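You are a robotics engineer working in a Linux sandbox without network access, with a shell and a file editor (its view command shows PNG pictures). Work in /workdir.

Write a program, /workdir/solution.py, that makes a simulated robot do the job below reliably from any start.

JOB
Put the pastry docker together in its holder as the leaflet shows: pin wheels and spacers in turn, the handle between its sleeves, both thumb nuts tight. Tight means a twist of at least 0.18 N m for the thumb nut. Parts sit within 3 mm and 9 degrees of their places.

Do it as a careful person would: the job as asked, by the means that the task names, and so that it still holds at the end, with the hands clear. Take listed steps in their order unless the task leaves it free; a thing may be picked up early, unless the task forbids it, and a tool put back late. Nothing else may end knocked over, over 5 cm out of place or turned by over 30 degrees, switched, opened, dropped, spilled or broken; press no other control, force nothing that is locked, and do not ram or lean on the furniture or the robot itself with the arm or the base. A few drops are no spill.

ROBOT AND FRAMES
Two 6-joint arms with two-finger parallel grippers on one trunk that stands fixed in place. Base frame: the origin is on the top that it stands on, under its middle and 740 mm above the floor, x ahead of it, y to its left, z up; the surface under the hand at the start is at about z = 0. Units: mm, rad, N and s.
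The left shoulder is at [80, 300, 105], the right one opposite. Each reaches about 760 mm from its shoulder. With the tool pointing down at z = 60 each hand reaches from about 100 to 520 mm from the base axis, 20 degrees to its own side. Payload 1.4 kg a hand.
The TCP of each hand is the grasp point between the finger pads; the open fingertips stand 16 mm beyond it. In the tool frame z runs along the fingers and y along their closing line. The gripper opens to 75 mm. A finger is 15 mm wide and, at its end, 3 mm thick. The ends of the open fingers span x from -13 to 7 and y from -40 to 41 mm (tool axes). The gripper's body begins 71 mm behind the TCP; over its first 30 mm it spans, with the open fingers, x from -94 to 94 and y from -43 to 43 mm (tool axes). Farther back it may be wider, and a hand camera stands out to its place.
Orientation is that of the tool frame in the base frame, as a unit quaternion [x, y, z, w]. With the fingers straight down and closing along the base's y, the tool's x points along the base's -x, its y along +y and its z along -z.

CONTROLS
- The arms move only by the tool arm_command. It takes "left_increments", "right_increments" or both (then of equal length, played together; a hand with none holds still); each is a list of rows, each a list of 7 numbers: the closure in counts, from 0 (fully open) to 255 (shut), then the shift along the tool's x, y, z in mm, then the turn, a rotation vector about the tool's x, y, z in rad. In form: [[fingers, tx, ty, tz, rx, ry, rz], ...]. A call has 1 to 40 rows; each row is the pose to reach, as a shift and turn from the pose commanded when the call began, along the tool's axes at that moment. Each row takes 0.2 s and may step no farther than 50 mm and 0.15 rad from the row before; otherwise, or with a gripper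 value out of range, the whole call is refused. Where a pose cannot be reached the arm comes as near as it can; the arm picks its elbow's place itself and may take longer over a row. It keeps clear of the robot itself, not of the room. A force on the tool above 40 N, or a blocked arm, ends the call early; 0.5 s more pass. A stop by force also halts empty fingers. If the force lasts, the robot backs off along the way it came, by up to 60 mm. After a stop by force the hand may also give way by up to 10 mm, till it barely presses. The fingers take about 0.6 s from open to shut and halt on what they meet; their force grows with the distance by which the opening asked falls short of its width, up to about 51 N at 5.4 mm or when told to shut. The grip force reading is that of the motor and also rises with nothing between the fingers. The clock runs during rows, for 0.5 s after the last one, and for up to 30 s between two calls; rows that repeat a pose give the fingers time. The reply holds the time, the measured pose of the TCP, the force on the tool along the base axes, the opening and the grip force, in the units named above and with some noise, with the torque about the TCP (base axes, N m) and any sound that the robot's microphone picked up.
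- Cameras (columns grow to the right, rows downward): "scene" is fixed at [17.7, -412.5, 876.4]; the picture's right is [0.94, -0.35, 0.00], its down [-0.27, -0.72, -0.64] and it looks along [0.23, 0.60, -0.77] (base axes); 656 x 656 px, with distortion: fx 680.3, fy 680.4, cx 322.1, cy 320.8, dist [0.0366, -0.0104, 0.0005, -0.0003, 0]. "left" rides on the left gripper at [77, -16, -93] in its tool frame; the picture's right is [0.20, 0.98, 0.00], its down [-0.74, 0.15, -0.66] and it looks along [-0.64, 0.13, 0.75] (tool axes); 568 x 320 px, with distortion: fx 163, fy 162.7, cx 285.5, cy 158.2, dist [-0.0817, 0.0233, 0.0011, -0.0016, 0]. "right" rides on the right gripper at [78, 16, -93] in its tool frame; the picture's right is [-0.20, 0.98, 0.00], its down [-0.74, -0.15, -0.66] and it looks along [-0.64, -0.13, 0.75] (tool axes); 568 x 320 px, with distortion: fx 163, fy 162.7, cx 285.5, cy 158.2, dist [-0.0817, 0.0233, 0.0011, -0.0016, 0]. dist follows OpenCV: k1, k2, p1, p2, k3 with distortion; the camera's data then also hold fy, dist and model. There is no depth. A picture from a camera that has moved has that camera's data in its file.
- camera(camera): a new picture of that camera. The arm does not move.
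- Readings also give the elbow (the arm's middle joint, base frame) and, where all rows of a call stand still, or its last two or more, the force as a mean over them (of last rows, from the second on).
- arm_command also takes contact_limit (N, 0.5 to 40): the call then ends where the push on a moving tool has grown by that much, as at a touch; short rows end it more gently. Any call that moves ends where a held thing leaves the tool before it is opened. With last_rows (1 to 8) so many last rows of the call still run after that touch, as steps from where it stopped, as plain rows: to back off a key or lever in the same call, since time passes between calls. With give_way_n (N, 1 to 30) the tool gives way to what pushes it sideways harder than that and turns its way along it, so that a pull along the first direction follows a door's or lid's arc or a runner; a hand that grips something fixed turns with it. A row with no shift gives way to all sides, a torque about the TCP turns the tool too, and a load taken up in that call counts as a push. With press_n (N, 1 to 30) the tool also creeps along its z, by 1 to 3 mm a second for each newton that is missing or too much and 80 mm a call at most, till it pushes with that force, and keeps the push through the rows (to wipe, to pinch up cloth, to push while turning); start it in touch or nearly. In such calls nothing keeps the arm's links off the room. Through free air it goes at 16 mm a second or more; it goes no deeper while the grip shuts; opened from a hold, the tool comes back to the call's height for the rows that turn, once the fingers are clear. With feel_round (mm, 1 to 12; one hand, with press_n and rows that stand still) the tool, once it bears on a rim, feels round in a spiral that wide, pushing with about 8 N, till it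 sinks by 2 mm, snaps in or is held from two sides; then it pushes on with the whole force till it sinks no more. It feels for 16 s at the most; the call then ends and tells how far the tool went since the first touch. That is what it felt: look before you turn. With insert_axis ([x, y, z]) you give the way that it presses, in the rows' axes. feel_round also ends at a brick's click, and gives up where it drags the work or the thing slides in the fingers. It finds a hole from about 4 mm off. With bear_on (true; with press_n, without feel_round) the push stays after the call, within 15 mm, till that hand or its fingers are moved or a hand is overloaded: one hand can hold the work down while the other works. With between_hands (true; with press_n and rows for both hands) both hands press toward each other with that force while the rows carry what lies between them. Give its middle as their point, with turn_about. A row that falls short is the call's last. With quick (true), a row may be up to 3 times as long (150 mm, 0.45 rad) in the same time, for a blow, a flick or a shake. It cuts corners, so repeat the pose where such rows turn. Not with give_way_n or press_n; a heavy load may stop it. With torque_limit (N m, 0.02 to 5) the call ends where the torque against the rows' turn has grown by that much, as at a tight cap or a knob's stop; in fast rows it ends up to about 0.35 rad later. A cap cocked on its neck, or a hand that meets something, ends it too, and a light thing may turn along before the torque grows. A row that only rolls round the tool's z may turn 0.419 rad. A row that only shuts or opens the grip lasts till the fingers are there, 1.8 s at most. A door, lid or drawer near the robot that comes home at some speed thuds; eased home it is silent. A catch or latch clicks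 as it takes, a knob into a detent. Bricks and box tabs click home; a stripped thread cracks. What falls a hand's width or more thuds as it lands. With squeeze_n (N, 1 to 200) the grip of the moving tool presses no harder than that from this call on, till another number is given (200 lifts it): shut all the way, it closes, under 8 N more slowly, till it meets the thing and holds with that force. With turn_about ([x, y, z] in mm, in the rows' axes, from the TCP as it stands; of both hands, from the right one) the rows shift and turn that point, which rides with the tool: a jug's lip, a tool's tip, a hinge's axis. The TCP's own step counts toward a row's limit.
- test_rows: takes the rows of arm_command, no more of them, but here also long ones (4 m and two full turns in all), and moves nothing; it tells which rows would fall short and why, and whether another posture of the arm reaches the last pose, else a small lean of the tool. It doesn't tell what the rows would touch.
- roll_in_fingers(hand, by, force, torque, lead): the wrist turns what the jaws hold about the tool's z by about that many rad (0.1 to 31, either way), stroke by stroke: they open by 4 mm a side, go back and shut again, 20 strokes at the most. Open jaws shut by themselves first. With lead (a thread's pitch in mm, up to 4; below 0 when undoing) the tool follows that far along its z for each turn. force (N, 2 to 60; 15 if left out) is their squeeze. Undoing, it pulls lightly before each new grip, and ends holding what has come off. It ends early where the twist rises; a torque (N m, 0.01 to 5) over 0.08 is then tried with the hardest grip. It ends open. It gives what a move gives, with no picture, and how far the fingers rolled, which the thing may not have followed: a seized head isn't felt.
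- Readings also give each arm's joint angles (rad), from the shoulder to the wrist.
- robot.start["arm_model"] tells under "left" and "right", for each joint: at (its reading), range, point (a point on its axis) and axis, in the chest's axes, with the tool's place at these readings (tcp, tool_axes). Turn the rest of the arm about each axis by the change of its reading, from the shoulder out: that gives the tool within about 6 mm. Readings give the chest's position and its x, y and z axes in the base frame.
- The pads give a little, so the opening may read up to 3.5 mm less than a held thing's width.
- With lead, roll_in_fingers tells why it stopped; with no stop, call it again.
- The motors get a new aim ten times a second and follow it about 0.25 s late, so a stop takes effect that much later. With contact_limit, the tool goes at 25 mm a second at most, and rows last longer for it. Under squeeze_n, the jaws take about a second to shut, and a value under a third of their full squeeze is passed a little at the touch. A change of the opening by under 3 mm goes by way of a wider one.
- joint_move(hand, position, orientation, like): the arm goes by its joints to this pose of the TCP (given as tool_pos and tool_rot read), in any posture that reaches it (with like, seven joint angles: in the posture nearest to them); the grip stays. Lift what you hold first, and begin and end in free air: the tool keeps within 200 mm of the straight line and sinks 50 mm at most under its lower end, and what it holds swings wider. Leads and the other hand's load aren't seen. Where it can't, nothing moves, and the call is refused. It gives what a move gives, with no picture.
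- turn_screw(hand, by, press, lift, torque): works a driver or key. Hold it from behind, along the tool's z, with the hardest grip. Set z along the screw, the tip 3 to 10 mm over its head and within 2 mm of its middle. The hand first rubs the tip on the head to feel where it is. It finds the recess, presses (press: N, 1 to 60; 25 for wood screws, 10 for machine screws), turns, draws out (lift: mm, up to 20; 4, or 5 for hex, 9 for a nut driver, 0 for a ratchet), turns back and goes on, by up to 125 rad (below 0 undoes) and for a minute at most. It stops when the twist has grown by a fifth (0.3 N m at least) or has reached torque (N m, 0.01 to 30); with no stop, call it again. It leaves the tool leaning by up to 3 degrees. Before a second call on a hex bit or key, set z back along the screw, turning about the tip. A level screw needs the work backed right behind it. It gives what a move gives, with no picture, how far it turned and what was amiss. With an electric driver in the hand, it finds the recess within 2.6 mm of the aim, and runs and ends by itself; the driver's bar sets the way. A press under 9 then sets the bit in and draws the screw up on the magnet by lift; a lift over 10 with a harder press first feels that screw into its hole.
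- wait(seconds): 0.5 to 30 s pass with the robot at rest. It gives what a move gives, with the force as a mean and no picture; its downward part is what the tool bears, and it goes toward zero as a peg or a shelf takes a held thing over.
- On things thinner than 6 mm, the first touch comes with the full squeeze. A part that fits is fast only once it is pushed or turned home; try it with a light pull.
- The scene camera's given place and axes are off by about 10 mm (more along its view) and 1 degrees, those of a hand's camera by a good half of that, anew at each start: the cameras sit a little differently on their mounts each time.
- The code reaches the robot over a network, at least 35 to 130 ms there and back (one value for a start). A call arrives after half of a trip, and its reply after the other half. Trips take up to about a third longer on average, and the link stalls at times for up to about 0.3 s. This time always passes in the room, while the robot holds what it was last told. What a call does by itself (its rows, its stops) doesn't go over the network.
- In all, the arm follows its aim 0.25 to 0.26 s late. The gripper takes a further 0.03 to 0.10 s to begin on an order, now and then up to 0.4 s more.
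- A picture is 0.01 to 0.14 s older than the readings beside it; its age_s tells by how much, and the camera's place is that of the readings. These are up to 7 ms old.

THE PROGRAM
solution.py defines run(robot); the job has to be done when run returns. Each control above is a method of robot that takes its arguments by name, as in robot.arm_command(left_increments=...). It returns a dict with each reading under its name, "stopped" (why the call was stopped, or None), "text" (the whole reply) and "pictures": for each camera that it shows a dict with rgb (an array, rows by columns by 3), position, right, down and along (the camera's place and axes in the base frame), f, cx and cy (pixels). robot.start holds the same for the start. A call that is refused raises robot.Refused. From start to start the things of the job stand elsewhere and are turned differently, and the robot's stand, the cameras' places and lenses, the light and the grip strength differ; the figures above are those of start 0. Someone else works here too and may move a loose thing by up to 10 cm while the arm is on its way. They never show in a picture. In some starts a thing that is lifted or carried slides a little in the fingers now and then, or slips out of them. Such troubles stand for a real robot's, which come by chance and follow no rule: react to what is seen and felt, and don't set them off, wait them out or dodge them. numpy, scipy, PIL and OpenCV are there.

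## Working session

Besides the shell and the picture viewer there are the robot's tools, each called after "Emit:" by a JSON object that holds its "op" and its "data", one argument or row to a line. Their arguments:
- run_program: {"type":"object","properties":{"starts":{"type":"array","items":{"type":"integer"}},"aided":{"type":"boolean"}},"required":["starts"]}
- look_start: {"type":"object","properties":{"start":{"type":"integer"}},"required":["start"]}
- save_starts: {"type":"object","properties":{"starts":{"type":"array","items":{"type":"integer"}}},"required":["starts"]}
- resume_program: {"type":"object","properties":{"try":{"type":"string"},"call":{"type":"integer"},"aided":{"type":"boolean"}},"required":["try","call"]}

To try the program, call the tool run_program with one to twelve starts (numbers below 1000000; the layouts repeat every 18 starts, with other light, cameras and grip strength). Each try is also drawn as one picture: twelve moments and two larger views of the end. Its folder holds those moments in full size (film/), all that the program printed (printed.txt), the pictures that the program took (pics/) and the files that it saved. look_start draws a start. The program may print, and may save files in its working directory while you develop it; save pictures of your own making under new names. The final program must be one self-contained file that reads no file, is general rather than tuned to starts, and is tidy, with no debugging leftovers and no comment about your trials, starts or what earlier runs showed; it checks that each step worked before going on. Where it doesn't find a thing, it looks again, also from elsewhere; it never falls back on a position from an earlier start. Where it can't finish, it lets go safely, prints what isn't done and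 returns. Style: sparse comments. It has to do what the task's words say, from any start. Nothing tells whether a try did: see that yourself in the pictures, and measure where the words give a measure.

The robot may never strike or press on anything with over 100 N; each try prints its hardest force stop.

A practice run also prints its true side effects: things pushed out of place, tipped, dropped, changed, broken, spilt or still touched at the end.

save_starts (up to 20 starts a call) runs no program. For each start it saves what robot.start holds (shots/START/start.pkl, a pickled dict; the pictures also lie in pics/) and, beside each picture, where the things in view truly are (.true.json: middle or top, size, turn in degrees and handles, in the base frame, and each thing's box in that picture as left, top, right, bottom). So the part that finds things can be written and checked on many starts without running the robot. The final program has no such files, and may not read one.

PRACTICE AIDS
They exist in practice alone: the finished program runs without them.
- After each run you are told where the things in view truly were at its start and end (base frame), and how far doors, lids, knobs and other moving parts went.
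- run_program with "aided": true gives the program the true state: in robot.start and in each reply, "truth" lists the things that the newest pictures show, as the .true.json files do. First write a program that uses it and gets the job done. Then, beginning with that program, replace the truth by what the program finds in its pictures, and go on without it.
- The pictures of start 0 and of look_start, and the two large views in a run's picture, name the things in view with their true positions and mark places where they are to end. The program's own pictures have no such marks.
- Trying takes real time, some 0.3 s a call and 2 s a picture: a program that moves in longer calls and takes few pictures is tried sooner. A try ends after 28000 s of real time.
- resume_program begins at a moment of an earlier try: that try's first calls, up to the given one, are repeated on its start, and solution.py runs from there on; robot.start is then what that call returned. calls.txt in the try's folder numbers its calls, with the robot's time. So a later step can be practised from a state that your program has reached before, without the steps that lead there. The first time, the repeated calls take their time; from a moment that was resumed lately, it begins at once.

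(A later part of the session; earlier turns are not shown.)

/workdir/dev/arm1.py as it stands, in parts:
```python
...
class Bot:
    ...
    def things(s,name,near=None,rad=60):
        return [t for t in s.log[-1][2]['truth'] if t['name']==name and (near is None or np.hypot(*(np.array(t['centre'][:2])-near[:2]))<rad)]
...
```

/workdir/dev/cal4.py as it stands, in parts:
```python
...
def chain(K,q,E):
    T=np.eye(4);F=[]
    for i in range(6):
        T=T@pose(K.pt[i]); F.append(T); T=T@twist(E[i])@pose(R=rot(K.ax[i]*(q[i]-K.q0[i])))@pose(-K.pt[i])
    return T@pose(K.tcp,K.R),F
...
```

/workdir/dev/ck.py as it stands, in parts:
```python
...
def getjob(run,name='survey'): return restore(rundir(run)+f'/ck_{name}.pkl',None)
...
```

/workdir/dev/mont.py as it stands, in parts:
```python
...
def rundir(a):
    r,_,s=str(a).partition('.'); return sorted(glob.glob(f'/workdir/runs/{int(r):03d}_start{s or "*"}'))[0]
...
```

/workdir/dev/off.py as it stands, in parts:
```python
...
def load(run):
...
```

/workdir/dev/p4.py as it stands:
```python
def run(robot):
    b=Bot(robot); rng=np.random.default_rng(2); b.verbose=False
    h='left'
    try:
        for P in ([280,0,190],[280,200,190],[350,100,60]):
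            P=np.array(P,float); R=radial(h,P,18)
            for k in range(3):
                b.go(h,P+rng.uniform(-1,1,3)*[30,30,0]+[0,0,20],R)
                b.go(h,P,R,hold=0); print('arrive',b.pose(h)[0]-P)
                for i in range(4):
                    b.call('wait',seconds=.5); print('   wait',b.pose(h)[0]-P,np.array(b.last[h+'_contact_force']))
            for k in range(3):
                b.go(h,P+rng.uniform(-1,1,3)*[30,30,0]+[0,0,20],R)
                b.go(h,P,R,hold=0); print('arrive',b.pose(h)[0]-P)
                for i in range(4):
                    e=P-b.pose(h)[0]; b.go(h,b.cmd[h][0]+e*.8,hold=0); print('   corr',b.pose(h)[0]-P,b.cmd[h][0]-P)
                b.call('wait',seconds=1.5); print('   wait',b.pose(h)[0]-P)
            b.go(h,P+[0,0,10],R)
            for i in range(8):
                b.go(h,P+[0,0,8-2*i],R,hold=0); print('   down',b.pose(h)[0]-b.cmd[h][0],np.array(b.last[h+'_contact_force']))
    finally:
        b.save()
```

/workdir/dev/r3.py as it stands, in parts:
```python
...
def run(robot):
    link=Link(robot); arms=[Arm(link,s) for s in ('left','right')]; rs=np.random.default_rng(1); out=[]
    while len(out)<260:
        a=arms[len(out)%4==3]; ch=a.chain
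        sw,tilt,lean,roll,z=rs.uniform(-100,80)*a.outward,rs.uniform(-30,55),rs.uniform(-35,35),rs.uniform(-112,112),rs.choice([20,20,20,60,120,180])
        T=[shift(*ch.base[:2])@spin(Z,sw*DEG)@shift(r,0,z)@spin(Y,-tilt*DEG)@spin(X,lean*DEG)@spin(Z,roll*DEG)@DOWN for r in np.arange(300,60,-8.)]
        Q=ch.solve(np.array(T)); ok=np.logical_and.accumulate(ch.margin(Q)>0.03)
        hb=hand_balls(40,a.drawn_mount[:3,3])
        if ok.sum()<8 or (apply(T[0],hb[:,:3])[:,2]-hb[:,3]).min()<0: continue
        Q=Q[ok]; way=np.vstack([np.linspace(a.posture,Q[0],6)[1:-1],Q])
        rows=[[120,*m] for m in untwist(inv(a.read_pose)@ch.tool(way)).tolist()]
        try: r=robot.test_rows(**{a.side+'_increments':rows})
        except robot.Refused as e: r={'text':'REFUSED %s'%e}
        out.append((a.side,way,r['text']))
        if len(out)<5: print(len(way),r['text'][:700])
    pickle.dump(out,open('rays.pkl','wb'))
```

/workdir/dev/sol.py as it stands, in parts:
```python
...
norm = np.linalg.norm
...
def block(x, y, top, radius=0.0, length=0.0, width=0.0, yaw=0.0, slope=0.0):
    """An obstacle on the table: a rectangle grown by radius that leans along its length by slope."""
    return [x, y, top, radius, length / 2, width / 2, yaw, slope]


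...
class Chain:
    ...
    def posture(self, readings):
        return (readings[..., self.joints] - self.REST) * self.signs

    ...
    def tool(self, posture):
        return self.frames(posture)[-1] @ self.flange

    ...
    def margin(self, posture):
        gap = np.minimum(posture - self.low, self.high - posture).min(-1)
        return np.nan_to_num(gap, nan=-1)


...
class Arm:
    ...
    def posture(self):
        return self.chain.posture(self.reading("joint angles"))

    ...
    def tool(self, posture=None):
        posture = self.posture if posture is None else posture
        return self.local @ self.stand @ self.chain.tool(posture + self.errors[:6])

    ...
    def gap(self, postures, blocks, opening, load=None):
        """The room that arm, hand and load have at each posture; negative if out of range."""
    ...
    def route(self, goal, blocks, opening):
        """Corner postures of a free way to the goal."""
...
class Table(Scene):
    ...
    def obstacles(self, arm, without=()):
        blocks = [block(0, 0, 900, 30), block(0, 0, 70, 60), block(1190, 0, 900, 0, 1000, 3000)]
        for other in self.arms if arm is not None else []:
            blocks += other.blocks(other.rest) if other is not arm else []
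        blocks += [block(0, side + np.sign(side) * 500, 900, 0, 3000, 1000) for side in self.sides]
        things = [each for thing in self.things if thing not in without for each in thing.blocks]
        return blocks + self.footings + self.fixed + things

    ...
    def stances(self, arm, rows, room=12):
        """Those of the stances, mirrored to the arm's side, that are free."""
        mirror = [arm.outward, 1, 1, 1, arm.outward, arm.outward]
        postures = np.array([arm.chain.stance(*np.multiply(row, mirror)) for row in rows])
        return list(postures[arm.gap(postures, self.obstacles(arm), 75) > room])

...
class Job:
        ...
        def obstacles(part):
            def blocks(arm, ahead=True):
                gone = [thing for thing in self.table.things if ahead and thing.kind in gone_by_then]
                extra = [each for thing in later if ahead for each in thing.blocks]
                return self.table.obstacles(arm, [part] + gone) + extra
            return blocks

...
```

```bash
cd /workdir; cat dev/ed.py dev/off.py dev/ck.py dev/t18.py dev/t30.py dev/dry.py dev/resume.py; ls runs 2>/dev/null | tail -30; ls
```

```text
def sub(p,a,b,n=1):
    import glob; p=glob.glob('/workdir/src/'+p+'_*.py')[0]
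    s=open(p).read(); assert a in s,(p,a); open(p,'w').write(s.replace(a,b) if n==0 else s.replace(a,b,n))
def between(p,a,b,new):
    import glob; p=glob.glob('/workdir/src/'+p+'_*.py')[0]
    s=open(p).read(); i=s.index(a); j=s.index(b,i) if b else len(s); open(p,'w').write(s[:i]+new+s[j:])
import os; os.environ['OMP_NUM_THREADS']='1'; os.environ['OPENBLAS_NUM_THREADS']='1'
import pickle,glob,time,sys
from sol import *
from mont import mont,rundir
np.set_printoptions(precision=1,suppress=True,linewidth=200)
class Fake:
    Refused=KeyError
def load(run):
    d=rundir(run); L=pickle.load(open(d+'/log.pkl','rb')); r=Fake(); r.start=L[0][2]; r.dir=d; r.log=L
    link=Link(r); arms={h:Arm(link,h) for h in('left','right')}; pics=[]; last=r.start; truth={}
    files=sorted([f for f in glob.glob(d+'/pics/*.png') if '/000_' not in f],key=lambda f:int(os.path.basename(f).split('_')[0]))
    for i,(n,k,x) in enumerate(L):
        if 'left_tool_pos' in x: last=x
        for t in x.get('truth') or []: truth.setdefault((t['name'],*t['centre']),t)
        if n=='camera':
            f=files.pop(0)
            if k['camera']=='scene': continue
            h=k['camera']; p=dict(x['pictures'][h]); p['rgb']=cv2.imread(f)[:,:,::-1]; pics.append((i,h,p,last))
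    return r,arms,pics,list(truth.values())
def view(arms,pic):
    i,h,p,last=pic; arms[h].link.reply=last; v=View(arms[h],p); v.i=i; return v
def bgr(im): return np.ascontiguousarray(np.clip(im[...,::-1],0,255).astype(np.uint8))
RUNS=['22.0','22.1']+[f'23.{i}' for i in range(2,8)]
def overlay(v,things,k=3,box=None,others=()):
    im=cv2.resize(bgr(v.rgb),None,fx=k,fy=k,interpolation=cv2.INTER_CUBIC)
    for t in things:
        for u in (v.outline(t,[o for o in others if o is not t])[:,3:5]+.5)*k-.5:
            x,y=int(round(u[0])),int(round(u[1])); im[max(0,y):y+2,max(0,x):x+2]=(0,255,0)
    if box is not None:
        u=(v.locate(np.array(box[0],float))[0]*k).astype(int).clip(0,[568*k,320*k]); r=box[1]*k; im=np.pad(im,((r,r),(r,r),(0,0)))[u[1]:u[1]+2*r,u[0]:u[0]+2*r]
    return im
from off import *
import re,json
exec(open('/workdir/dev/harness.py').read())
NM={'docker frame':'frame','pin wheel':'wheel','spacer ring':'spacer','long sleeve':'sleeve','docker handle':'handle','cheek plate':'plate','thumb nut':'nut'}
def truth(s):
    T={}
    for f in glob.glob(f'/workdir/shots/{s%18}/pics/*.true.json'):
        for t in json.load(open(f))['things']: T[(t['name'],tuple(np.round(t['centre'])))]=t
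    return [(NM.get(n,n),np.array(c)) for n,c in T]
def getjob(run,name='survey'): return restore(rundir(run)+f'/ck_{name}.pkl',None)
if __name__=='__main__':
  for run in sys.argv[1:]:
    J=getjob(run); tr=truth(int(run.split('.')[1])); print(run,'fixed',[np.round(b[:6]).tolist() for b in J.table.fixed if b[2]>99])
    for t in J.table.things:
        d=min([norm(c[:2]-t.middle[:2]) for k,c in tr if k==t.kind],default=-1)
        if d>22: print('   odd',t.kind,t.middle,round(t.support,2))
    for k,c in tr:
        if k in COUNTS and min([norm(c[:2]-t.middle[:2]) for t in J.table.things if k==t.kind],default=99)>22: print('   miss',k,c)
from ck import *
def desc(arm,tool):
    q=arm.solve(tool); return '%s t%.0f q%s'%(arm.side[0],np.degrees(np.arccos(-tool[2,2])),np.degrees(q).round().astype(int))
def fixjob(run):
    J=getjob(run,'0' if run.startswith('25') else 'survey'); T=J.table
    for a in T.arms: a.failures=[]
    if not hasattr(T,'footings'): T.footings=[block(*arm.chain.base[:2], 20, 0, 72, 200) for arm in T.arms]
    J.lay_out(); return J
if __name__=='__main__':
  V='-v' in sys.argv
  for run in [a for a in sys.argv[1:] if a!='-v']:
    J=fixjob(run); T=J.table; print(run,'holder',J.places[0].pose[:2,3])
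    t=time.time()
    for part in [thing for kind in WIDTHS for thing in J.loose(kind) if kind != "frame"]:
        last = max(i for i, place in enumerate(J.places) if place.kind == part.kind)
        later = [Thing(place.kind, place.pose, None) for place in J.places[:last]]
        try:
            _, arm, tool, stop = J.plan([part], J.places[last], later)
            if stop.base is None: print('  room:',part.kind,part.middle,'->',stop.pose[:2,3],desc(arm,tool)); part.pose=stop.pose
        except Setback as e: print('  room FAIL',part.kind,part.middle,e)
    print('  make_room %.0fs'%(time.time()-t))
    for place in J.places:
        rests=[a.rest for a in T.arms]
        for k in range(3):
            t=time.time()
            try: part,arm,tool,stop=J.plan(J.loose(place.kind),place)
            except (Setback,ValueError) as e: print('  FAIL',place.kind,e); break
            T.active=arm; hold=inv(part.pose)@tool
            sc,tools,strokes=rate_places(arm,stop,hold[None] if part.kind not in ROUND else (spin(Z,np.arctan2(hold[X,Y],hold[Y,Y]))@hold)[None],T.obstacles(arm,[part]))
            b=sc[0].argmax()
            if V or stop is not place or place.kind in('frame','plate','nut','handle') or sc[0,b]<12: print('  %-6s %s %s | %s %.0f st%d %s %.1fs'%(place.kind,part.middle[:2].round(),desc(arm,tool),desc(arm,tools[0,b]),sc[0,b],strokes[0,b],'' if stop is place else 'RELAY %s %.0f'%(stop.pose[:3,3],np.degrees(heading(stop.pose))),time.time()-t))
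            part.pose=stop.pose
            if stop is not place and part.kind=='frame': arm.rest=arm.solve(tools[0,b])
            if stop is place:
                part.landmark=False; break
        for a,r in zip(T.arms,rests): a.rest=r
from ck import *
from collections import Counter
def reasons(arm,tools,heights,blocks,opening):
    """for each tool: the first limiting reason"""
    tools=tools.reshape(-1,4,4); P=arm.solve(shift(z=np.reshape(heights,(-1,1))+3)@tools)
    hand=hand_balls(opening,arm.drawn_mount[:3,3]); low=(apply(tools,hand[:,:3])[...,Z]-hand[:,3]).min(-1)+min(heights)
    m=arm.chain.margin(P).min(0); out=[]
    for i in np.flatnonzero((m>0.02)&(low>-.5)):
        own=arm.own_gap(P[:,i],None).min(); og=arm.own_gap; arm.own_gap=lambda p,l:np.full(len(p),60.)
        g=[arm.gap(P[:,i],[b],opening).min() for b in blocks]; del arm.own_gap
        j=int(np.argmin(g)); out.append((min(g[j],own+20),g[j],own,m[i],np.round(blocks[j][:4]).tolist(),np.degrees(P[-1,i]).round(),np.degrees(np.arccos(-tools[i,2,2])).round()))
    return sorted(out,key=lambda o:-o[0])
if __name__=='__main__':
    J=getjob(sys.argv[1],sys.argv[2]); T=J.table; place=J.places[J.done]
    for part in J.loose(place.kind):
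        print(part.kind,part.middle)
        costs,grips=map(np.array,zip(*GRIPS[part.kind]))
        for arm in T.arms:
            R=reasons(arm,part.pose@turns(part.kind)@grips[:,None],[HOVER,30,0],T.obstacles(arm,[part]),OPENINGS[part.kind])
            print(arm.side,len(R))
            for r in R[:6]: print('   gap %.0f own %.0f m %.2f'%r[1:4],*r[4:])
"""Dry run of the job logic from a checkpoint with a kinematic fake robot and no vision."""
from ck import *
import random,os
os.chdir('/tmp'); open('trace.txt','w')
import sol
G=vars(sol); exec(open('/workdir/dev/harness.py').read(),G); 
class FakeBot:
    Refused=KeyError
    def __init__(s): s.log=[0]; s.t=0
    def setup(s,J): s.J=J; s.reply=dict(J.table.link.reply); s.reply['text']=''; s.slip=SLIP
    def wait(s,**k): s.log.append(0); return s.reply
    def arm_command(s,press_n=None,insert_axis=None,torque_limit=None,quick=False,squeeze_n=None,**k):
        s.log.append(0); (name,rows),=k.items(); side=name[:-11]; J=s.J; arm=[a for a in J.arms if a.side==side][0]; rows=np.array(rows); assert len(rows)<=40 and np.isfinite(rows).all()
        T=twist(np.vstack([np.zeros(6),rows[:,1:]])); d=untwist(inv(T[:-1])@T[1:]); f=3 if quick else 1
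        assert norm(d[:,:3],axis=1).max()<=50*f and norm(d[:,3:],axis=1).max()<=.15*f,('step',np.abs(d).max(0))
        r=s.reply=dict(s.reply); r['stopped']=None; r['time']+=.2*len(rows)+.6; place=J.places[min(J.done,15)]
        pose=arm.read_pose@T[-1]; tq=.07
        if torque_limit and place.turned>5.8: pose=arm.read_pose@T[len(T)//2]; r['stopped']='torque'
        elif squeeze_n is None and place.turned>5.8 and len(rows)<3: tq=.6
        if press_n and arm.load is not None:
            p=arm.tool(arm.chain.solve(pose))@arm.load.pose; z=min(apply(p,arm.load.shape.corners)[:,2]); floor=0
            if norm((p-place.pose)[:2,3])<15: floor=min(apply(place.pose,arm.load.shape.corners)[:,2])+((11 if norm((p-place.pose)[:2,3])>2.5 else 6) if place.screwed else 0)
            pose=pose@shift(*np.array(insert_axis)*min(z-floor,2.5*len(rows)))
        q=arm.chain.solve(pose); ja=np.zeros(7); ja[arm.chain.joints]=q*arm.chain.signs+Chain.REST; r[side+'_joint angles']=ja; r[side+'_wrist_torque']=[0,0,tq]
        w=75-rows[-1,0]/3.4
        if rows[-1,0]==255:
            if r[side+'_grip_width']>1 and getattr(s,side,0)!=255:
                t=min([t for t in J.table.things if t.kind in WIDTHS],key=lambda t:norm(t.balls[:,:3]-arm.tool()[:3,3],axis=1).min()+.3*norm(t.middle-arm.tool()[:3,3])*(t.kind in ROUND)-(12 if t.kind==place.kind else 0)); w=WIDTHS[t.kind]
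            else: w=r[side+'_grip_width']
            if arm.load is not None and not press_n and len(rows)>4 and w>1 and random.random()<s.slip: w=0; r['stopped']='left the tool'
        setattr(s,side,rows[-1,0]); r[side+'_grip_width']=w
        return r
class V: sightings={}; pose=None
def look(T,arm,doubt=False): T.link.robot.log+=[0,0]; arm.load is not None and setattr(arm.load,'support',1); return V()
def search(T,kind,near,views=()):
    p=next(free_spots(kind,near,T.obstacles(None))); t=Thing(kind,p@(inv(RESTS[kind][0])@random.choice(RESTS[kind]) if FALL else np.eye(4)),None); T.note(t,t.pose); T.things.append(t); return True
Table.look=look; Table.refind=lambda T,t,v:True; Table.search=search
class E: support=.9
G['examine']=lambda *a:E
exec(open('/workdir/dev/tracing.py').read().replace("; checkpoint(J, str(J.done))",""),G)
SLIP=float(sys.argv[2]) if len(sys.argv)>2 else 0; FALL=len(sys.argv)>3; random.seed(1)
run=sys.argv[1]; J=getjob(run,'0' if int(run.split('.')[0])>=25 else 'survey'); bot=FakeBot(); T=J.table; T.link.robot=bot
fresh=dict(clear_height=0,unseen=[],giver=None)
for k,v in fresh.items(): J.__dict__.setdefault(k,v)
for a in T.arms: a.failures=[]
J.lay_out(); bot.setup(J); G['JOB'].append(J); t=time.time()
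J.prepare=J.make_room
try: J.work()
except Setback as e: print('STOP',e)
J.withdraw(); print(run,'done',J.done,G['now'](J),'%.0fs'%(time.time()-t)); print('\n'.join(l[:100] for l in G['OUT'] if 'SETBACK' in l))
def resume_job(robot, run, step, call, look=None):
    """The job at the start of this step; with look, also the hand's state at that picture."""
    d = '/workdir/runs/' + run
    job = restore(f'{d}/ck_{step}.pkl', robot); T = job.table; T.link.reply = robot.start; BASE[0] = call; JOB.append(job)
    if look:
        l = [l for l in pickle.load(open(d + '/looks.pkl', 'rb')) if l['call'] == look][0]
        L = pickle.load(open(d + '/log.pkl', 'rb')); arm = [a for a in T.arms if a.side == l['side']][0]
        q = arm.chain.posture(np.array(L[look - 1][2][arm.side + '_joint angles']))
        arm.local = l['tool'] @ inv(arm.stand @ arm.chain.tool(q + arm.errors[:6])); T.active = arm
        old = T.things; T.things = []
        for k, p, lm in l['things']:
            t = min([t for t in old if t.kind == k], key=lambda t: norm((t.pose - p)[:3, 3])); old.remove(t); t.pose = p; T.things.append(t)
        if l['load']: arm.load = Thing(*l['load'], None); arm.closure = 255
    return job
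024_start10
024_start11
024_start12
024_start13
024_start17
024_start5
024_start8
024_start9
025_start1
025_start12
026_start1
027_start18
027_start19
027_start20
027_start21
027_start22
027_start23
027_start24
027_start25
027_start26
027_start27
027_start28
027_start35
028_start26
029_start26
029_start28
030_start28
031_start28
032_start28
033_start28
build.sh
dev
pics
runs
shots
solution.py
src
src_025
start0
v
```

View /workdir/start0/pics/000_scene.png

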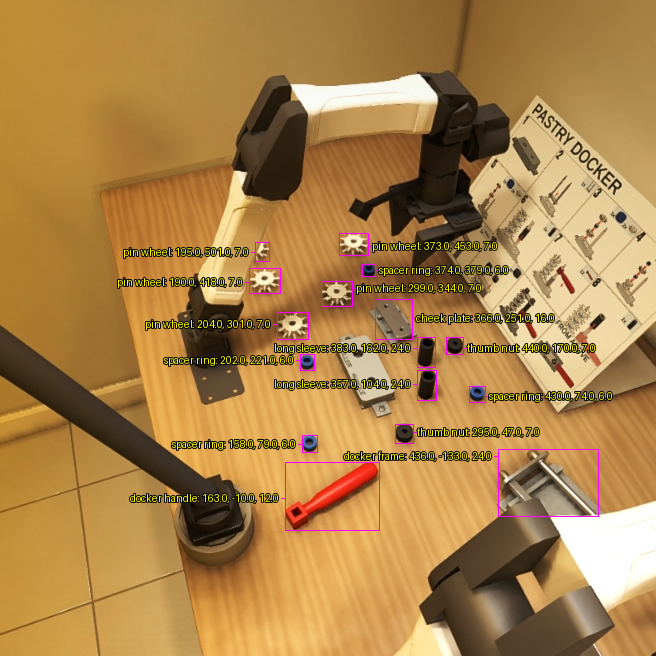

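```bash
cd /workdir; cp -r src src_027; cd dev; cat > t34.py <<'E'
from ck import *
import re
seen=0
for d in sorted(glob.glob('/workdir/runs/0[01]*')):
    if not os.path.exists(d+'/log.pkl'): continue
    for n,k,x in pickle.load(open(d+'/log.pkl','rb')):
        if n=='test_rows' and seen<400:
            key=re.sub(r'[-\d.]+','#',x.get('text',''))[:60]
            if key not in globals().setdefault('K',set()): K.add(key); print(d[-12:],{a:(b if a!='pictures' else 0) for a,b in x.items()})
dF=[]
for d in sorted(glob.glob('/workdir/runs/027*')):
    L=pickle.load(open(d+'/log.pkl','rb')); last=L[0][2]
    for i,(n,k,x) in enumerate(L):
        if 'left_tool_pos' not in x: continue
        if n=='arm_command' and len(k)==1:
            s=list(k)[0][:-11]; dp=np.array(x[s+'_tool_pos'])-last[s+'_tool_pos']
            if dp[2]<-14 and norm(dp[:2])<6 and x[s+'_tool_pos'][2]<45 and last[s+'_tool_pos'][2]<75 and x[s+'_grip_width']>30:
                dF.append(np.array(x[s+'_contact_force'])-last[s+'_contact_force'])
        if x.get('stopped') and 'torque' not in x['stopped'] and 'twist' not in x['stopped']: print(d[-8:],i,x['stopped'][:90],[np.round(z[s+'_tool_pos']) for z in(last,x)])
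        last=x
dF=np.array(dF); print(len(dF),np.percentile(dF[:,2],[0,5,50,95,100]),np.percentile(norm(dF,axis=1),[50,95,100]))
E
python3 t34.py; grep -h "refind" ../runs/027*/trace.txt | awk '{print $4,$5,$6}' | sort | awk '$3<0.55' | tr '\n' ';'
```

```text
_start25 446 stopped in row 1 (left hand): the held thing left the tool; the commanded pose is now the  [array([ 166., -156.,   95.]), array([ 166., -156.,   96.])]
_start35 114 stopped in row 5 (left hand): the force on the tool passed its limit at 59 N (the readings [array([211., 185.,  99.]), array([207., 185.,  59.])]
_start35 240 stopped in row 9 (left hand): the held thing left the tool; the commanded pose is now the  [array([352., 544.,  80.]), array([295., 395., 213.])]
_start35 519 stopped in row 1 (left hand): the held thing left the tool; the commanded pose is now the  [array([412., 272.,  86.]), array([413., 272.,  86.])]
77 [-2.7 -1.1  1.1  6.7 13. ] [ 2.6 10.5 13.5]
frame True 0.49;frame True 0.53;handle True 0.53;nut False 0.00;nut False 0.00;nut False 0.00;nut False 0.00;nut False 0.00;nut False 0.00;nut False 0.00;nut False 0.00;nut False 0.00;nut False 0.00;nut False 0.00;nut False 0.00;nut False 0.00;nut False 0.00;nut False 0.02;nut False 0.04;nut False 0.06;nut True 0.54;sleeve False 0.39;
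```

```bash
cd /workdir; grep -n -m12 -A12 "hold_out" runs/027_start27/trace.txt | head -30; grep -B6 -A3 "missed" runs/027_start35/trace.txt | head -50
```

```text
7:[93 156s] hold_out [260. -30.  55.]
8-[96 164s]   look r[83, 2, 50, -60, -62, 109] fix [-1.1  1.4  1.1] n13 load frame 0.64 d[-2.1 -0.2  1.4] [-0.  0. -0.] w9.8
9-[96 164s] pick frame [260.7 -29.3 111.6] left tilt 27
10-[99 169s]   look l[-55, 8, -16, -18, -8, 0] fix [ 1.3 -0.7 -0.4] n11 
11-[99 169s]   refind frame True 0.65 [ 0.5 -0.8 -0. ]
12-[106 177s] SETBACK no free way < route<travel<go<park<hand_over<pick<advance<mount<work<run<run<run<<mo
13-[111 192s]   look l[-51, 5, 2, -34, -8, -4] fix [ 0.9 -0.5  0.5] n9 load frame 0.62 d[ 1.6 -0.4 -1.8] [-0.  0. -0.] w9.4
14-[116 197s]   approach [0 0] [-0.5  0.5]
15-[117 199s]   sink 17.6 -> -1.4 (aim 0.5) (6,) [-0.6  0. ] n1 rz 139.5 F [0.4 0.  7.9] w9.5
16-[121 203s]   look l[-50, 1, 4, -33, -8, -5] fix [ 0.5 -1.   0.6] n12  frame [-0.   0.4 -0. ] [ 0.1 -0.1  0.3]
17-[121 203s]   confirm frame 0.77
18-[121 203s] === step 1 wheel
19-[121 203s] pick wheel [368.5 153.3   7. ] left tilt 24
[389 617s]   look l[-5, -29, 24, -25, 9, 20] fix [ 0.3 -0.1 -0.6] n5  frame [-0.1 -0.1 -0.1] [ 0.2 -0.1 -0.2]
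[389 617s]   confirm spacer 0.66
[389 617s] === step 9 wheel
[389 617s] pick wheel [189.2 289.6   7. ] left tilt 28
[392 627s]   look l[-41, -7, 41, -11, 15, -35] fix [-2.   0.9 -0.3] n6  frame [0.4 0.6 0.1] [ 0.7  0.1 -0.1]
[392 627s]   refind wheel True 0.95 [-0.   0.1 -0. ]
[399 636s] SETBACK the wheel was missed < pick<advance<mount<work<run<run<run<<module><_run_code<_run_module_as_
[401 638s] pick wheel [188.2 290.2   7. ] left tilt 28
[404 641s]   look l[-40, -7, 41, -11, 15, -34] fix [-1.1 -0.2 -0.6] n6  frame [0.2 0.1 0.1] [0.3 0.1 0. ]
[404 641s]   refind wheel True 0.95 [0.1 0.  0. ]
[411 648s] SETBACK the wheel was missed < pick<advance<mount<work<run<run<run<<module><_run_code<_run_module_as_
[413 651s] pick wheel [189.9 290.8   7. ] left tilt 28
[417 674s]   look l[38, -10, 44, -12, -21, 46] fix [-1.  -1.1 -0.2] n6  frame [ 0.3 -0.7 -0. ] [-0.  -0.1 -1.2]
[417 674s]   refind wheel True 0.94 [ 0. -0.  0.]
```

```bash
cd /workdir/dev; python3 - <<'E'
from ck import *
L=pickle.load(open(rundir('27.35')+'/log.pkl','rb'))
for i in range(391,426):
    n,k,x=L[i]
    if 'left_tool_pos' in x: print(i,n,len(k.get('left_increments',[])),x['left_tool_pos'],x['left_grip_width'],x['left_contact_force'],x['text'].split('\n')[0][:80])
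E
grep -h "picked" ../runs/027*/trace.txt | awk '{print $4}' | sort | uniq -c | awk '{printf "%s:%s ",$2,$1}'; grep -rl "every row" ../runs/*/printed.txt ../dev/*.py | head; grep -rh -i "row" ../runs/*/printed.txt | cut -c1-250 | sed 's/[0-9]\+/#/g' | sort | uniq -c | sort -rn | head -12
```

```text
391 wait 0 [182.6, 284.1, 83.6] 74.9 [-0.1, -0.2, 0.7] time: 627.4
393 arm_command 5 [180.8, 285.7, 32.9] 74.9 [-0.2, 1.0, 1.5] time: 629.9
394 arm_command 2 [181.2, 286.1, 18.8] 74.9 [0.0, -1.5, 1.8] time: 630.9
395 arm_command 1 [181.3, 286.4, 18.7] 74.8 [0.3, -4.5, 4.7] time: 631.7
396 arm_command 1 [180.9, 287.3, 18.7] 74.7 [-1.0, -6.2, 6.9] time: 632.5
397 arm_command 1 [180.8, 287.2, 18.6] 74.7 [-0.4, -4.9, 6.0] time: 633.3
398 arm_command 1 [180.8, 287.2, 18.7] 74.7 [0.2, -4.8, 10.8] time: 634.0
399 arm_command 1 [182.2, 288.2, 18.3] 55.6 [-1.6, -1.7, 11.0] time: 635.6
400 arm_command 1 [188.3, 288.0, 18.8] 74.1 [4.4, -4.0, 11.5] time: 636.5
401 arm_command 5 [183.8, 288.9, 79.3] 74.6 [0.4, -0.2, -1.6] time: 638.1
402 arm_command 2 [180.6, 286.4, 82.9] 74.6 [0.6, -0.4, -1.7] time: 639.4
403 wait 0 [180.7, 286.4, 82.9] 74.6 [1.5, 0.7, -0.9] time: 640.6
405 arm_command 5 [183.5, 286.3, 33.0] 74.6 [-1.2, 1.4, 1.9] time: 642.8
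406 arm_command 2 [183.6, 287.2, 18.5] 74.5 [-1.7, -0.2, 3.8] time: 643.8
407 arm_command 1 [183.5, 287.5, 18.4] 74.5 [-0.3, -1.9, 6.6] time: 644.6
408 arm_command 1 [183.7, 287.5, 18.6] 74.0 [-3.4, -3.9, 9.6] time: 645.4
409 arm_command 1 [183.9, 287.5, 18.7] 74.4 [-3.9, -0.7, 16.0] time: 646.2
410 arm_command 1 [184.0, 287.3, 18.1] 74.4 [-0.4, -2.3, 14.2] time: 647.0
411 arm_command 1 [184.0, 287.7, 18.2] 55.7 [-1.6, -0.3, 11.0] time: 648.5
412 arm_command 1 [183.8, 287.6, 18.2] 74.5 [-0.8, -0.9, 12.7] time: 649.5
413 arm_command 5 [186.6, 286.1, 77.2] 74.5 [1.3, -0.8, -2.1] time: 651.1
414 arm_command 24 [221.7, 341.5, 198.7] 74.5 [-0.8, 2.2, -4.1] time: 667.8
415 arm_command 21 [196.6, 294.3, 86.6] 74.5 [1.9, -0.7, 1.9] time: 672.6
416 wait 0 [196.6, 294.3, 86.5] 74.5 [1.6, -0.1, 0.8] time: 673.8
418 arm_command 5 [194.9, 291.8, 38.6] 74.5 [-1.0, -1.2, 1.3] time: 676.3
419 arm_command 3 [195.3, 291.7, 23.1] 74.5 [-0.1, 1.9, 5.8] time: 677.5
420 arm_command 1 [195.1, 291.8, 23.0] 74.5 [2.3, 6.8, 7.5] time: 678.4
421 arm_command 1 [195.0, 291.7, 23.2] 74.4 [4.0, 6.5, 8.9] time: 679.2
422 arm_command 1 [194.9, 291.5, 23.0] 74.5 [1.2, 8.8, 13.0] time: 680.2
423 arm_command 1 [195.0, 291.5, 23.0] 74.5 [1.2, 8.7, 13.2] time: 681.0
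424 arm_command 1 [192.7, 287.8, 22.8] 52.7 [0.8, 0.4, 4.7] time: 682.6
425 arm_command 4 [197.8, 293.6, 83.9] 52.7 [-1.1, 0.8, -1.4] time: 684.0
w0.1:1 w0.2:1 w19.4:3 w19.5:4 w19.6:2 w19.7:2 w19.8:2 w19.9:1 w20.0:1 w20.1:3 w20.2:2 w20.3:4 w20.4:2 w20.5:9 w20.6:7 w20.7:6 w20.8:3 w20.9:2 w21.0:1 w21.1:1 w21.3:1 w21.5:2 w21.7:1 w21.9:2 w22.2:1 w22.3:1 w22.5:1 w22.6:2 w23.5:1 w23.6:1 w23.7:1 w24.1:2 w24.2:4 w24.3:2 w24.5:1 w24.7:4 w24.8:2 w24.9:2 w28.9:1 w29.1:1 w29.2:1 w29.5:2 w29.7:2 w51.4:1 w51.6:1 w51.7:3 w51.9:4 w52.0:6 w52.1:1 w52.2:10 w52.3:4 w52.4:1 w52.5:3 w52.6:6 w52.7:5 w52.8:4 w52.9:3 w53.0:1 w9.1:1 w9.2:1 w9.3:1 w9.4:3 w9.5:4 w9.6:5 w9.7:1 w9.8:1 ../runs/026_start1/printed.txt
../dev/t24.py
      2 <run_path>.Setback: the arm was held up: stopped in row # (left hand): the arm was blocked; the commanded pose is now the measured one
      1 right hand out of reach, approached as far as the arm can: row # (row #: joint # at its end (# is at the shoulder); short by #.# mm and #.# rad)
      1 ## t# r [#.# -#.# #.#] e[ #.# -#.#  #.#] F [#.# #.# #.#] w #.# #.# ['stopped in row # (right hand): the torque grew by the amount asked; the commanded pose is now the measured one']
      1 ## t# r [#.# -#.#  #.#] e[ #.#  #.# #.#] F [ #.# -#.# -#.#] w #.# #.# ["stopped in row # (right hand): the force on the tool changed by as much as was asked; the commanded pose now lies on the row's line, as far along as the tool got"]
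      1 ## t# r [ #.# -#.#  #.#] e[ #.  -#.# #.#] F [-#.# -#.# -#.#] w #.# #.# ["stopped in row # (right hand): the force on the tool changed by as much as was asked; the commanded pose now lies on the row's line, as far along as the tool got"]
      1 ## t# l [#.# -#.# #.#] e[-#.# -#.#  #.#] F [-#.#  #.# -#.#] w #.# #.# ["stopped in row # (left hand): the force on the tool changed by as much as was asked; the commanded pose now lies on the row's line, as far along as the tool got"]
      1 ## t# l [#.# -#.# #.#] e[-#.#  #.#  #.#] F [-#.#  #.# -#.#] w #.# #.# ["stopped in row # (left hand): the force on the tool changed by as much as was asked; the commanded pose now lies on the row's line, as far along as the tool got"]
      1 ## t# l [#.# -#.# #.#] e[-#.#  #.#  #.#] F [ #.# -#.#  #.#] w #.# #.# ["stopped in row # (left hand): the force on the tool changed by as much as was asked; the commanded pose now lies on the row's line, as far along as the tool got"]
      1 ## t# l [#.# -#.# #.#] e[-#.  -#.#  #.#] F [-#.#  #.# -#.#] w #.# #.# ["stopped in row # (left hand): the force on the tool changed by as much as was asked; the commanded pose now lies on the row's line, as far along as the tool got"]
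      1 ## t# l [#.# -#.# #.#] e[#.# #.# #.#] F [-#.#  #.# -#.#] w #.# #.# ["stopped in row # (left hand): the force on the tool changed by as much as was asked; the commanded pose now lies on the row's line, as far along as the tool got"]
      1 ## t# l [#.# -#.  #.#] e[#.# #.# #.#] F [-#.#  #.# -#. ] w #.# #.# ["stopped in row # (left hand): the force on the tool changed by as much as was asked; the commanded pose now lies on the row's line, as far along as the tool got"]
      1 ## t# l [#.# #.# #.#] e[ #.# -#.#  #.#] F [-#.# -#.#  #. ] w #.# #.# ["left hand out of reach, approached as far as the arm can: row # (row #: the arm would meet the robot's body; short by #.# mm and #.# rad)"]
```

```bash
cd /workdir/dev; cat > t35.py <<'E'
from ck import *
J=getjob('27.27','1'); T=J.table; l,r=T.arms
L=pickle.load(open(rundir('27.27')+'/log.pkl','rb')); T.link.reply=L[106][2]
fr=J.frame; T.things.remove(fr)
l.rest=l.posture; print(np.degrees(l.posture),np.degrees(r.posture),r.tool()[:3,3],l.tool()[:3,3])
B=T.obstacles(r)
for b in B:
    g=r.gap(r.posture[None],[b],32)[0]
    if g<30: print(np.round(b,1),g)
free=T.stances(r,[(swing, 170, 340, 10, 0, 0) for swing in range(60, -21, -20)]); print(np.degrees(free))
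for f in free:
    try: print(np.degrees(r.route(f,B+[block(0,0,0,0,3000,3000)],32)))
    except Setback as e: print(e)
print(r.chain.margin(r.posture))
E
python3 t35.py
```

```text
[-54.4   5.    1.7 -33.   -9.2  -1.3] [ 92.1   4.2  41.6 -33.7 -65.5  85.7] [213.6 -61.1 129.6] [261.3   2.4 163.6]
[  0.   0. 900.  30.   0.   0.   0.   0.] -30.312297821044922
[167.3 150.  454.   55.    0.  141.6   0.    0. ] -27.677433013916016
[242.7 -18.2 255.9   0.   16.   41.3   0.5   0. ] 7.833823204040527
[263.5   9.1 325.8   0.   82.6  60.8   0.5   0. ] -27.02629852294922
[[-60.  -23.7  22.2  -8.5  -0.   -0. ]
 [-40.  -23.7  22.2  -8.5  -0.   -0. ]
 [-20.  -23.7  22.2  -8.5  -0.   -0. ]
 [  0.  -23.7  22.2  -8.5  -0.    0. ]
 [ 20.  -23.7  22.2  -8.5   0.    0. ]]
no free way
no free way
[[ 52.6 -46.8  38.1 -26.4 -45.4  46.2]
 [-20.  -23.7  22.2  -8.5  -0.   -0. ]]
[[ 62.6 -46.8  38.1 -26.4 -45.4  46.2]
 [  0.  -23.7  22.2  -8.5  -0.    0. ]]
[[ 73.3 -40.8  23.  -15.3 -26.2  39.9]
 [ 20.  -23.7  22.2  -8.5   0.    0. ]]
0.39269
```

```bash
cd /workdir; cut -c1-260 runs/026_start1/printed.txt | head -8; cat dev/t24.py | head -30; grep -h "body\|itself" runs/026_start1/printed.txt | cut -c1-300 | head -3
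```

```text
32 left hand would fall short: row 17, 18, 19, 20, 21, 22, 23, 24, 25, 26, 27, 28, 29, 30, 31, 32 (row 17: the arm would meet the robot's body; short by 4.0 mm and 0.0 rad; no clear posture reaches the last pose from here)
30 every row is in reach
34 left hand would fall short: row 25, 26, 27, 28, 29, 30, 31, 32, 33, 34 (row 25: the arm would meet the robot's body; short by 8.0 mm and 0.0 rad; no clear posture reaches the last pose from here)
34 right hand would fall short: row 26, 27, 28, 29, 30, 31, 32, 33, 34 (row 26: the arm would meet the robot's body; short by 7.0 mm and 0.0 rad; no clear posture reaches the last pose from here)
from off import *
import re
r,arms,_,_=load('26.1'); R=pickle.load(open(r.dir+'/rays.pkl','rb'))
good=[];edge=[]
for side,way,t in R:
    a=arms[side]
    if 'every row' in t: good+=[(side,q) for q in way[4:]]; continue
    m=re.search(r'\(row (\d+): ([^;]*); short by ([\d.]+)',t)
    if not m or 'body' not in m.group(2): print(t[:200]); continue
    i=int(m.group(1))-1
    if i<5: continue
    good+=[(side,q) for q in way[4:i]]
    s=min(float(m.group(3))/8,1); edge.append((side,way[i]*(1-s)+way[i-1]*s))
print(len(good),len(edge)); pickle.dump((good,edge),open('/tmp/edge.pkl','wb'))
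for side,q in edge[::3]:
    a=arms[side]; T=a.chain.tool(q); F=a.chain.frames(q); b=a.chain.base
    hb=hand_balls(40,a.drawn_mount[:3,3]); P=apply(T,hb[:,:3]); rr=norm(P[:,:2]-b[:2],axis=1)-hb[:,3]; k=rr.argmin()
    print(side[0],np.degrees(q).round(),'tcp r %.0f z %.0f'%(norm(T[:2,3]-b[:2]),T[2,3]),'gap %.0f'%a.gap(q[None],[],40)[0],'nearest',hb[k].round(),'r %.0f z %.0f'%(rr[k],P[k,2]))
print(a.chain.links,a.chain.flange[:3,3])
32 left hand would fall short: row 17, 18, 19, 20, 21, 22, 23, 24, 25, 26, 27, 28, 29, 30, 31, 32 (row 17: the arm would meet the robot's body; short by 4.0 mm and 0.0 rad; no clear posture reaches the last pose from here)
34 left hand would fall short: row 25, 26, 27, 28, 29, 30, 31, 32, 33, 34 (row 25: the arm would meet the robot's body; short by 8.0 mm and 0.0 rad; no clear posture reaches the last pose from here)
34 right hand would fall short: row 26, 27, 28, 29, 30, 31, 32, 33, 34 (row 26: the arm would meet the robot's body; short by 7.0 mm and 0.0 rad; no clear posture reaches the last pose from here)
```

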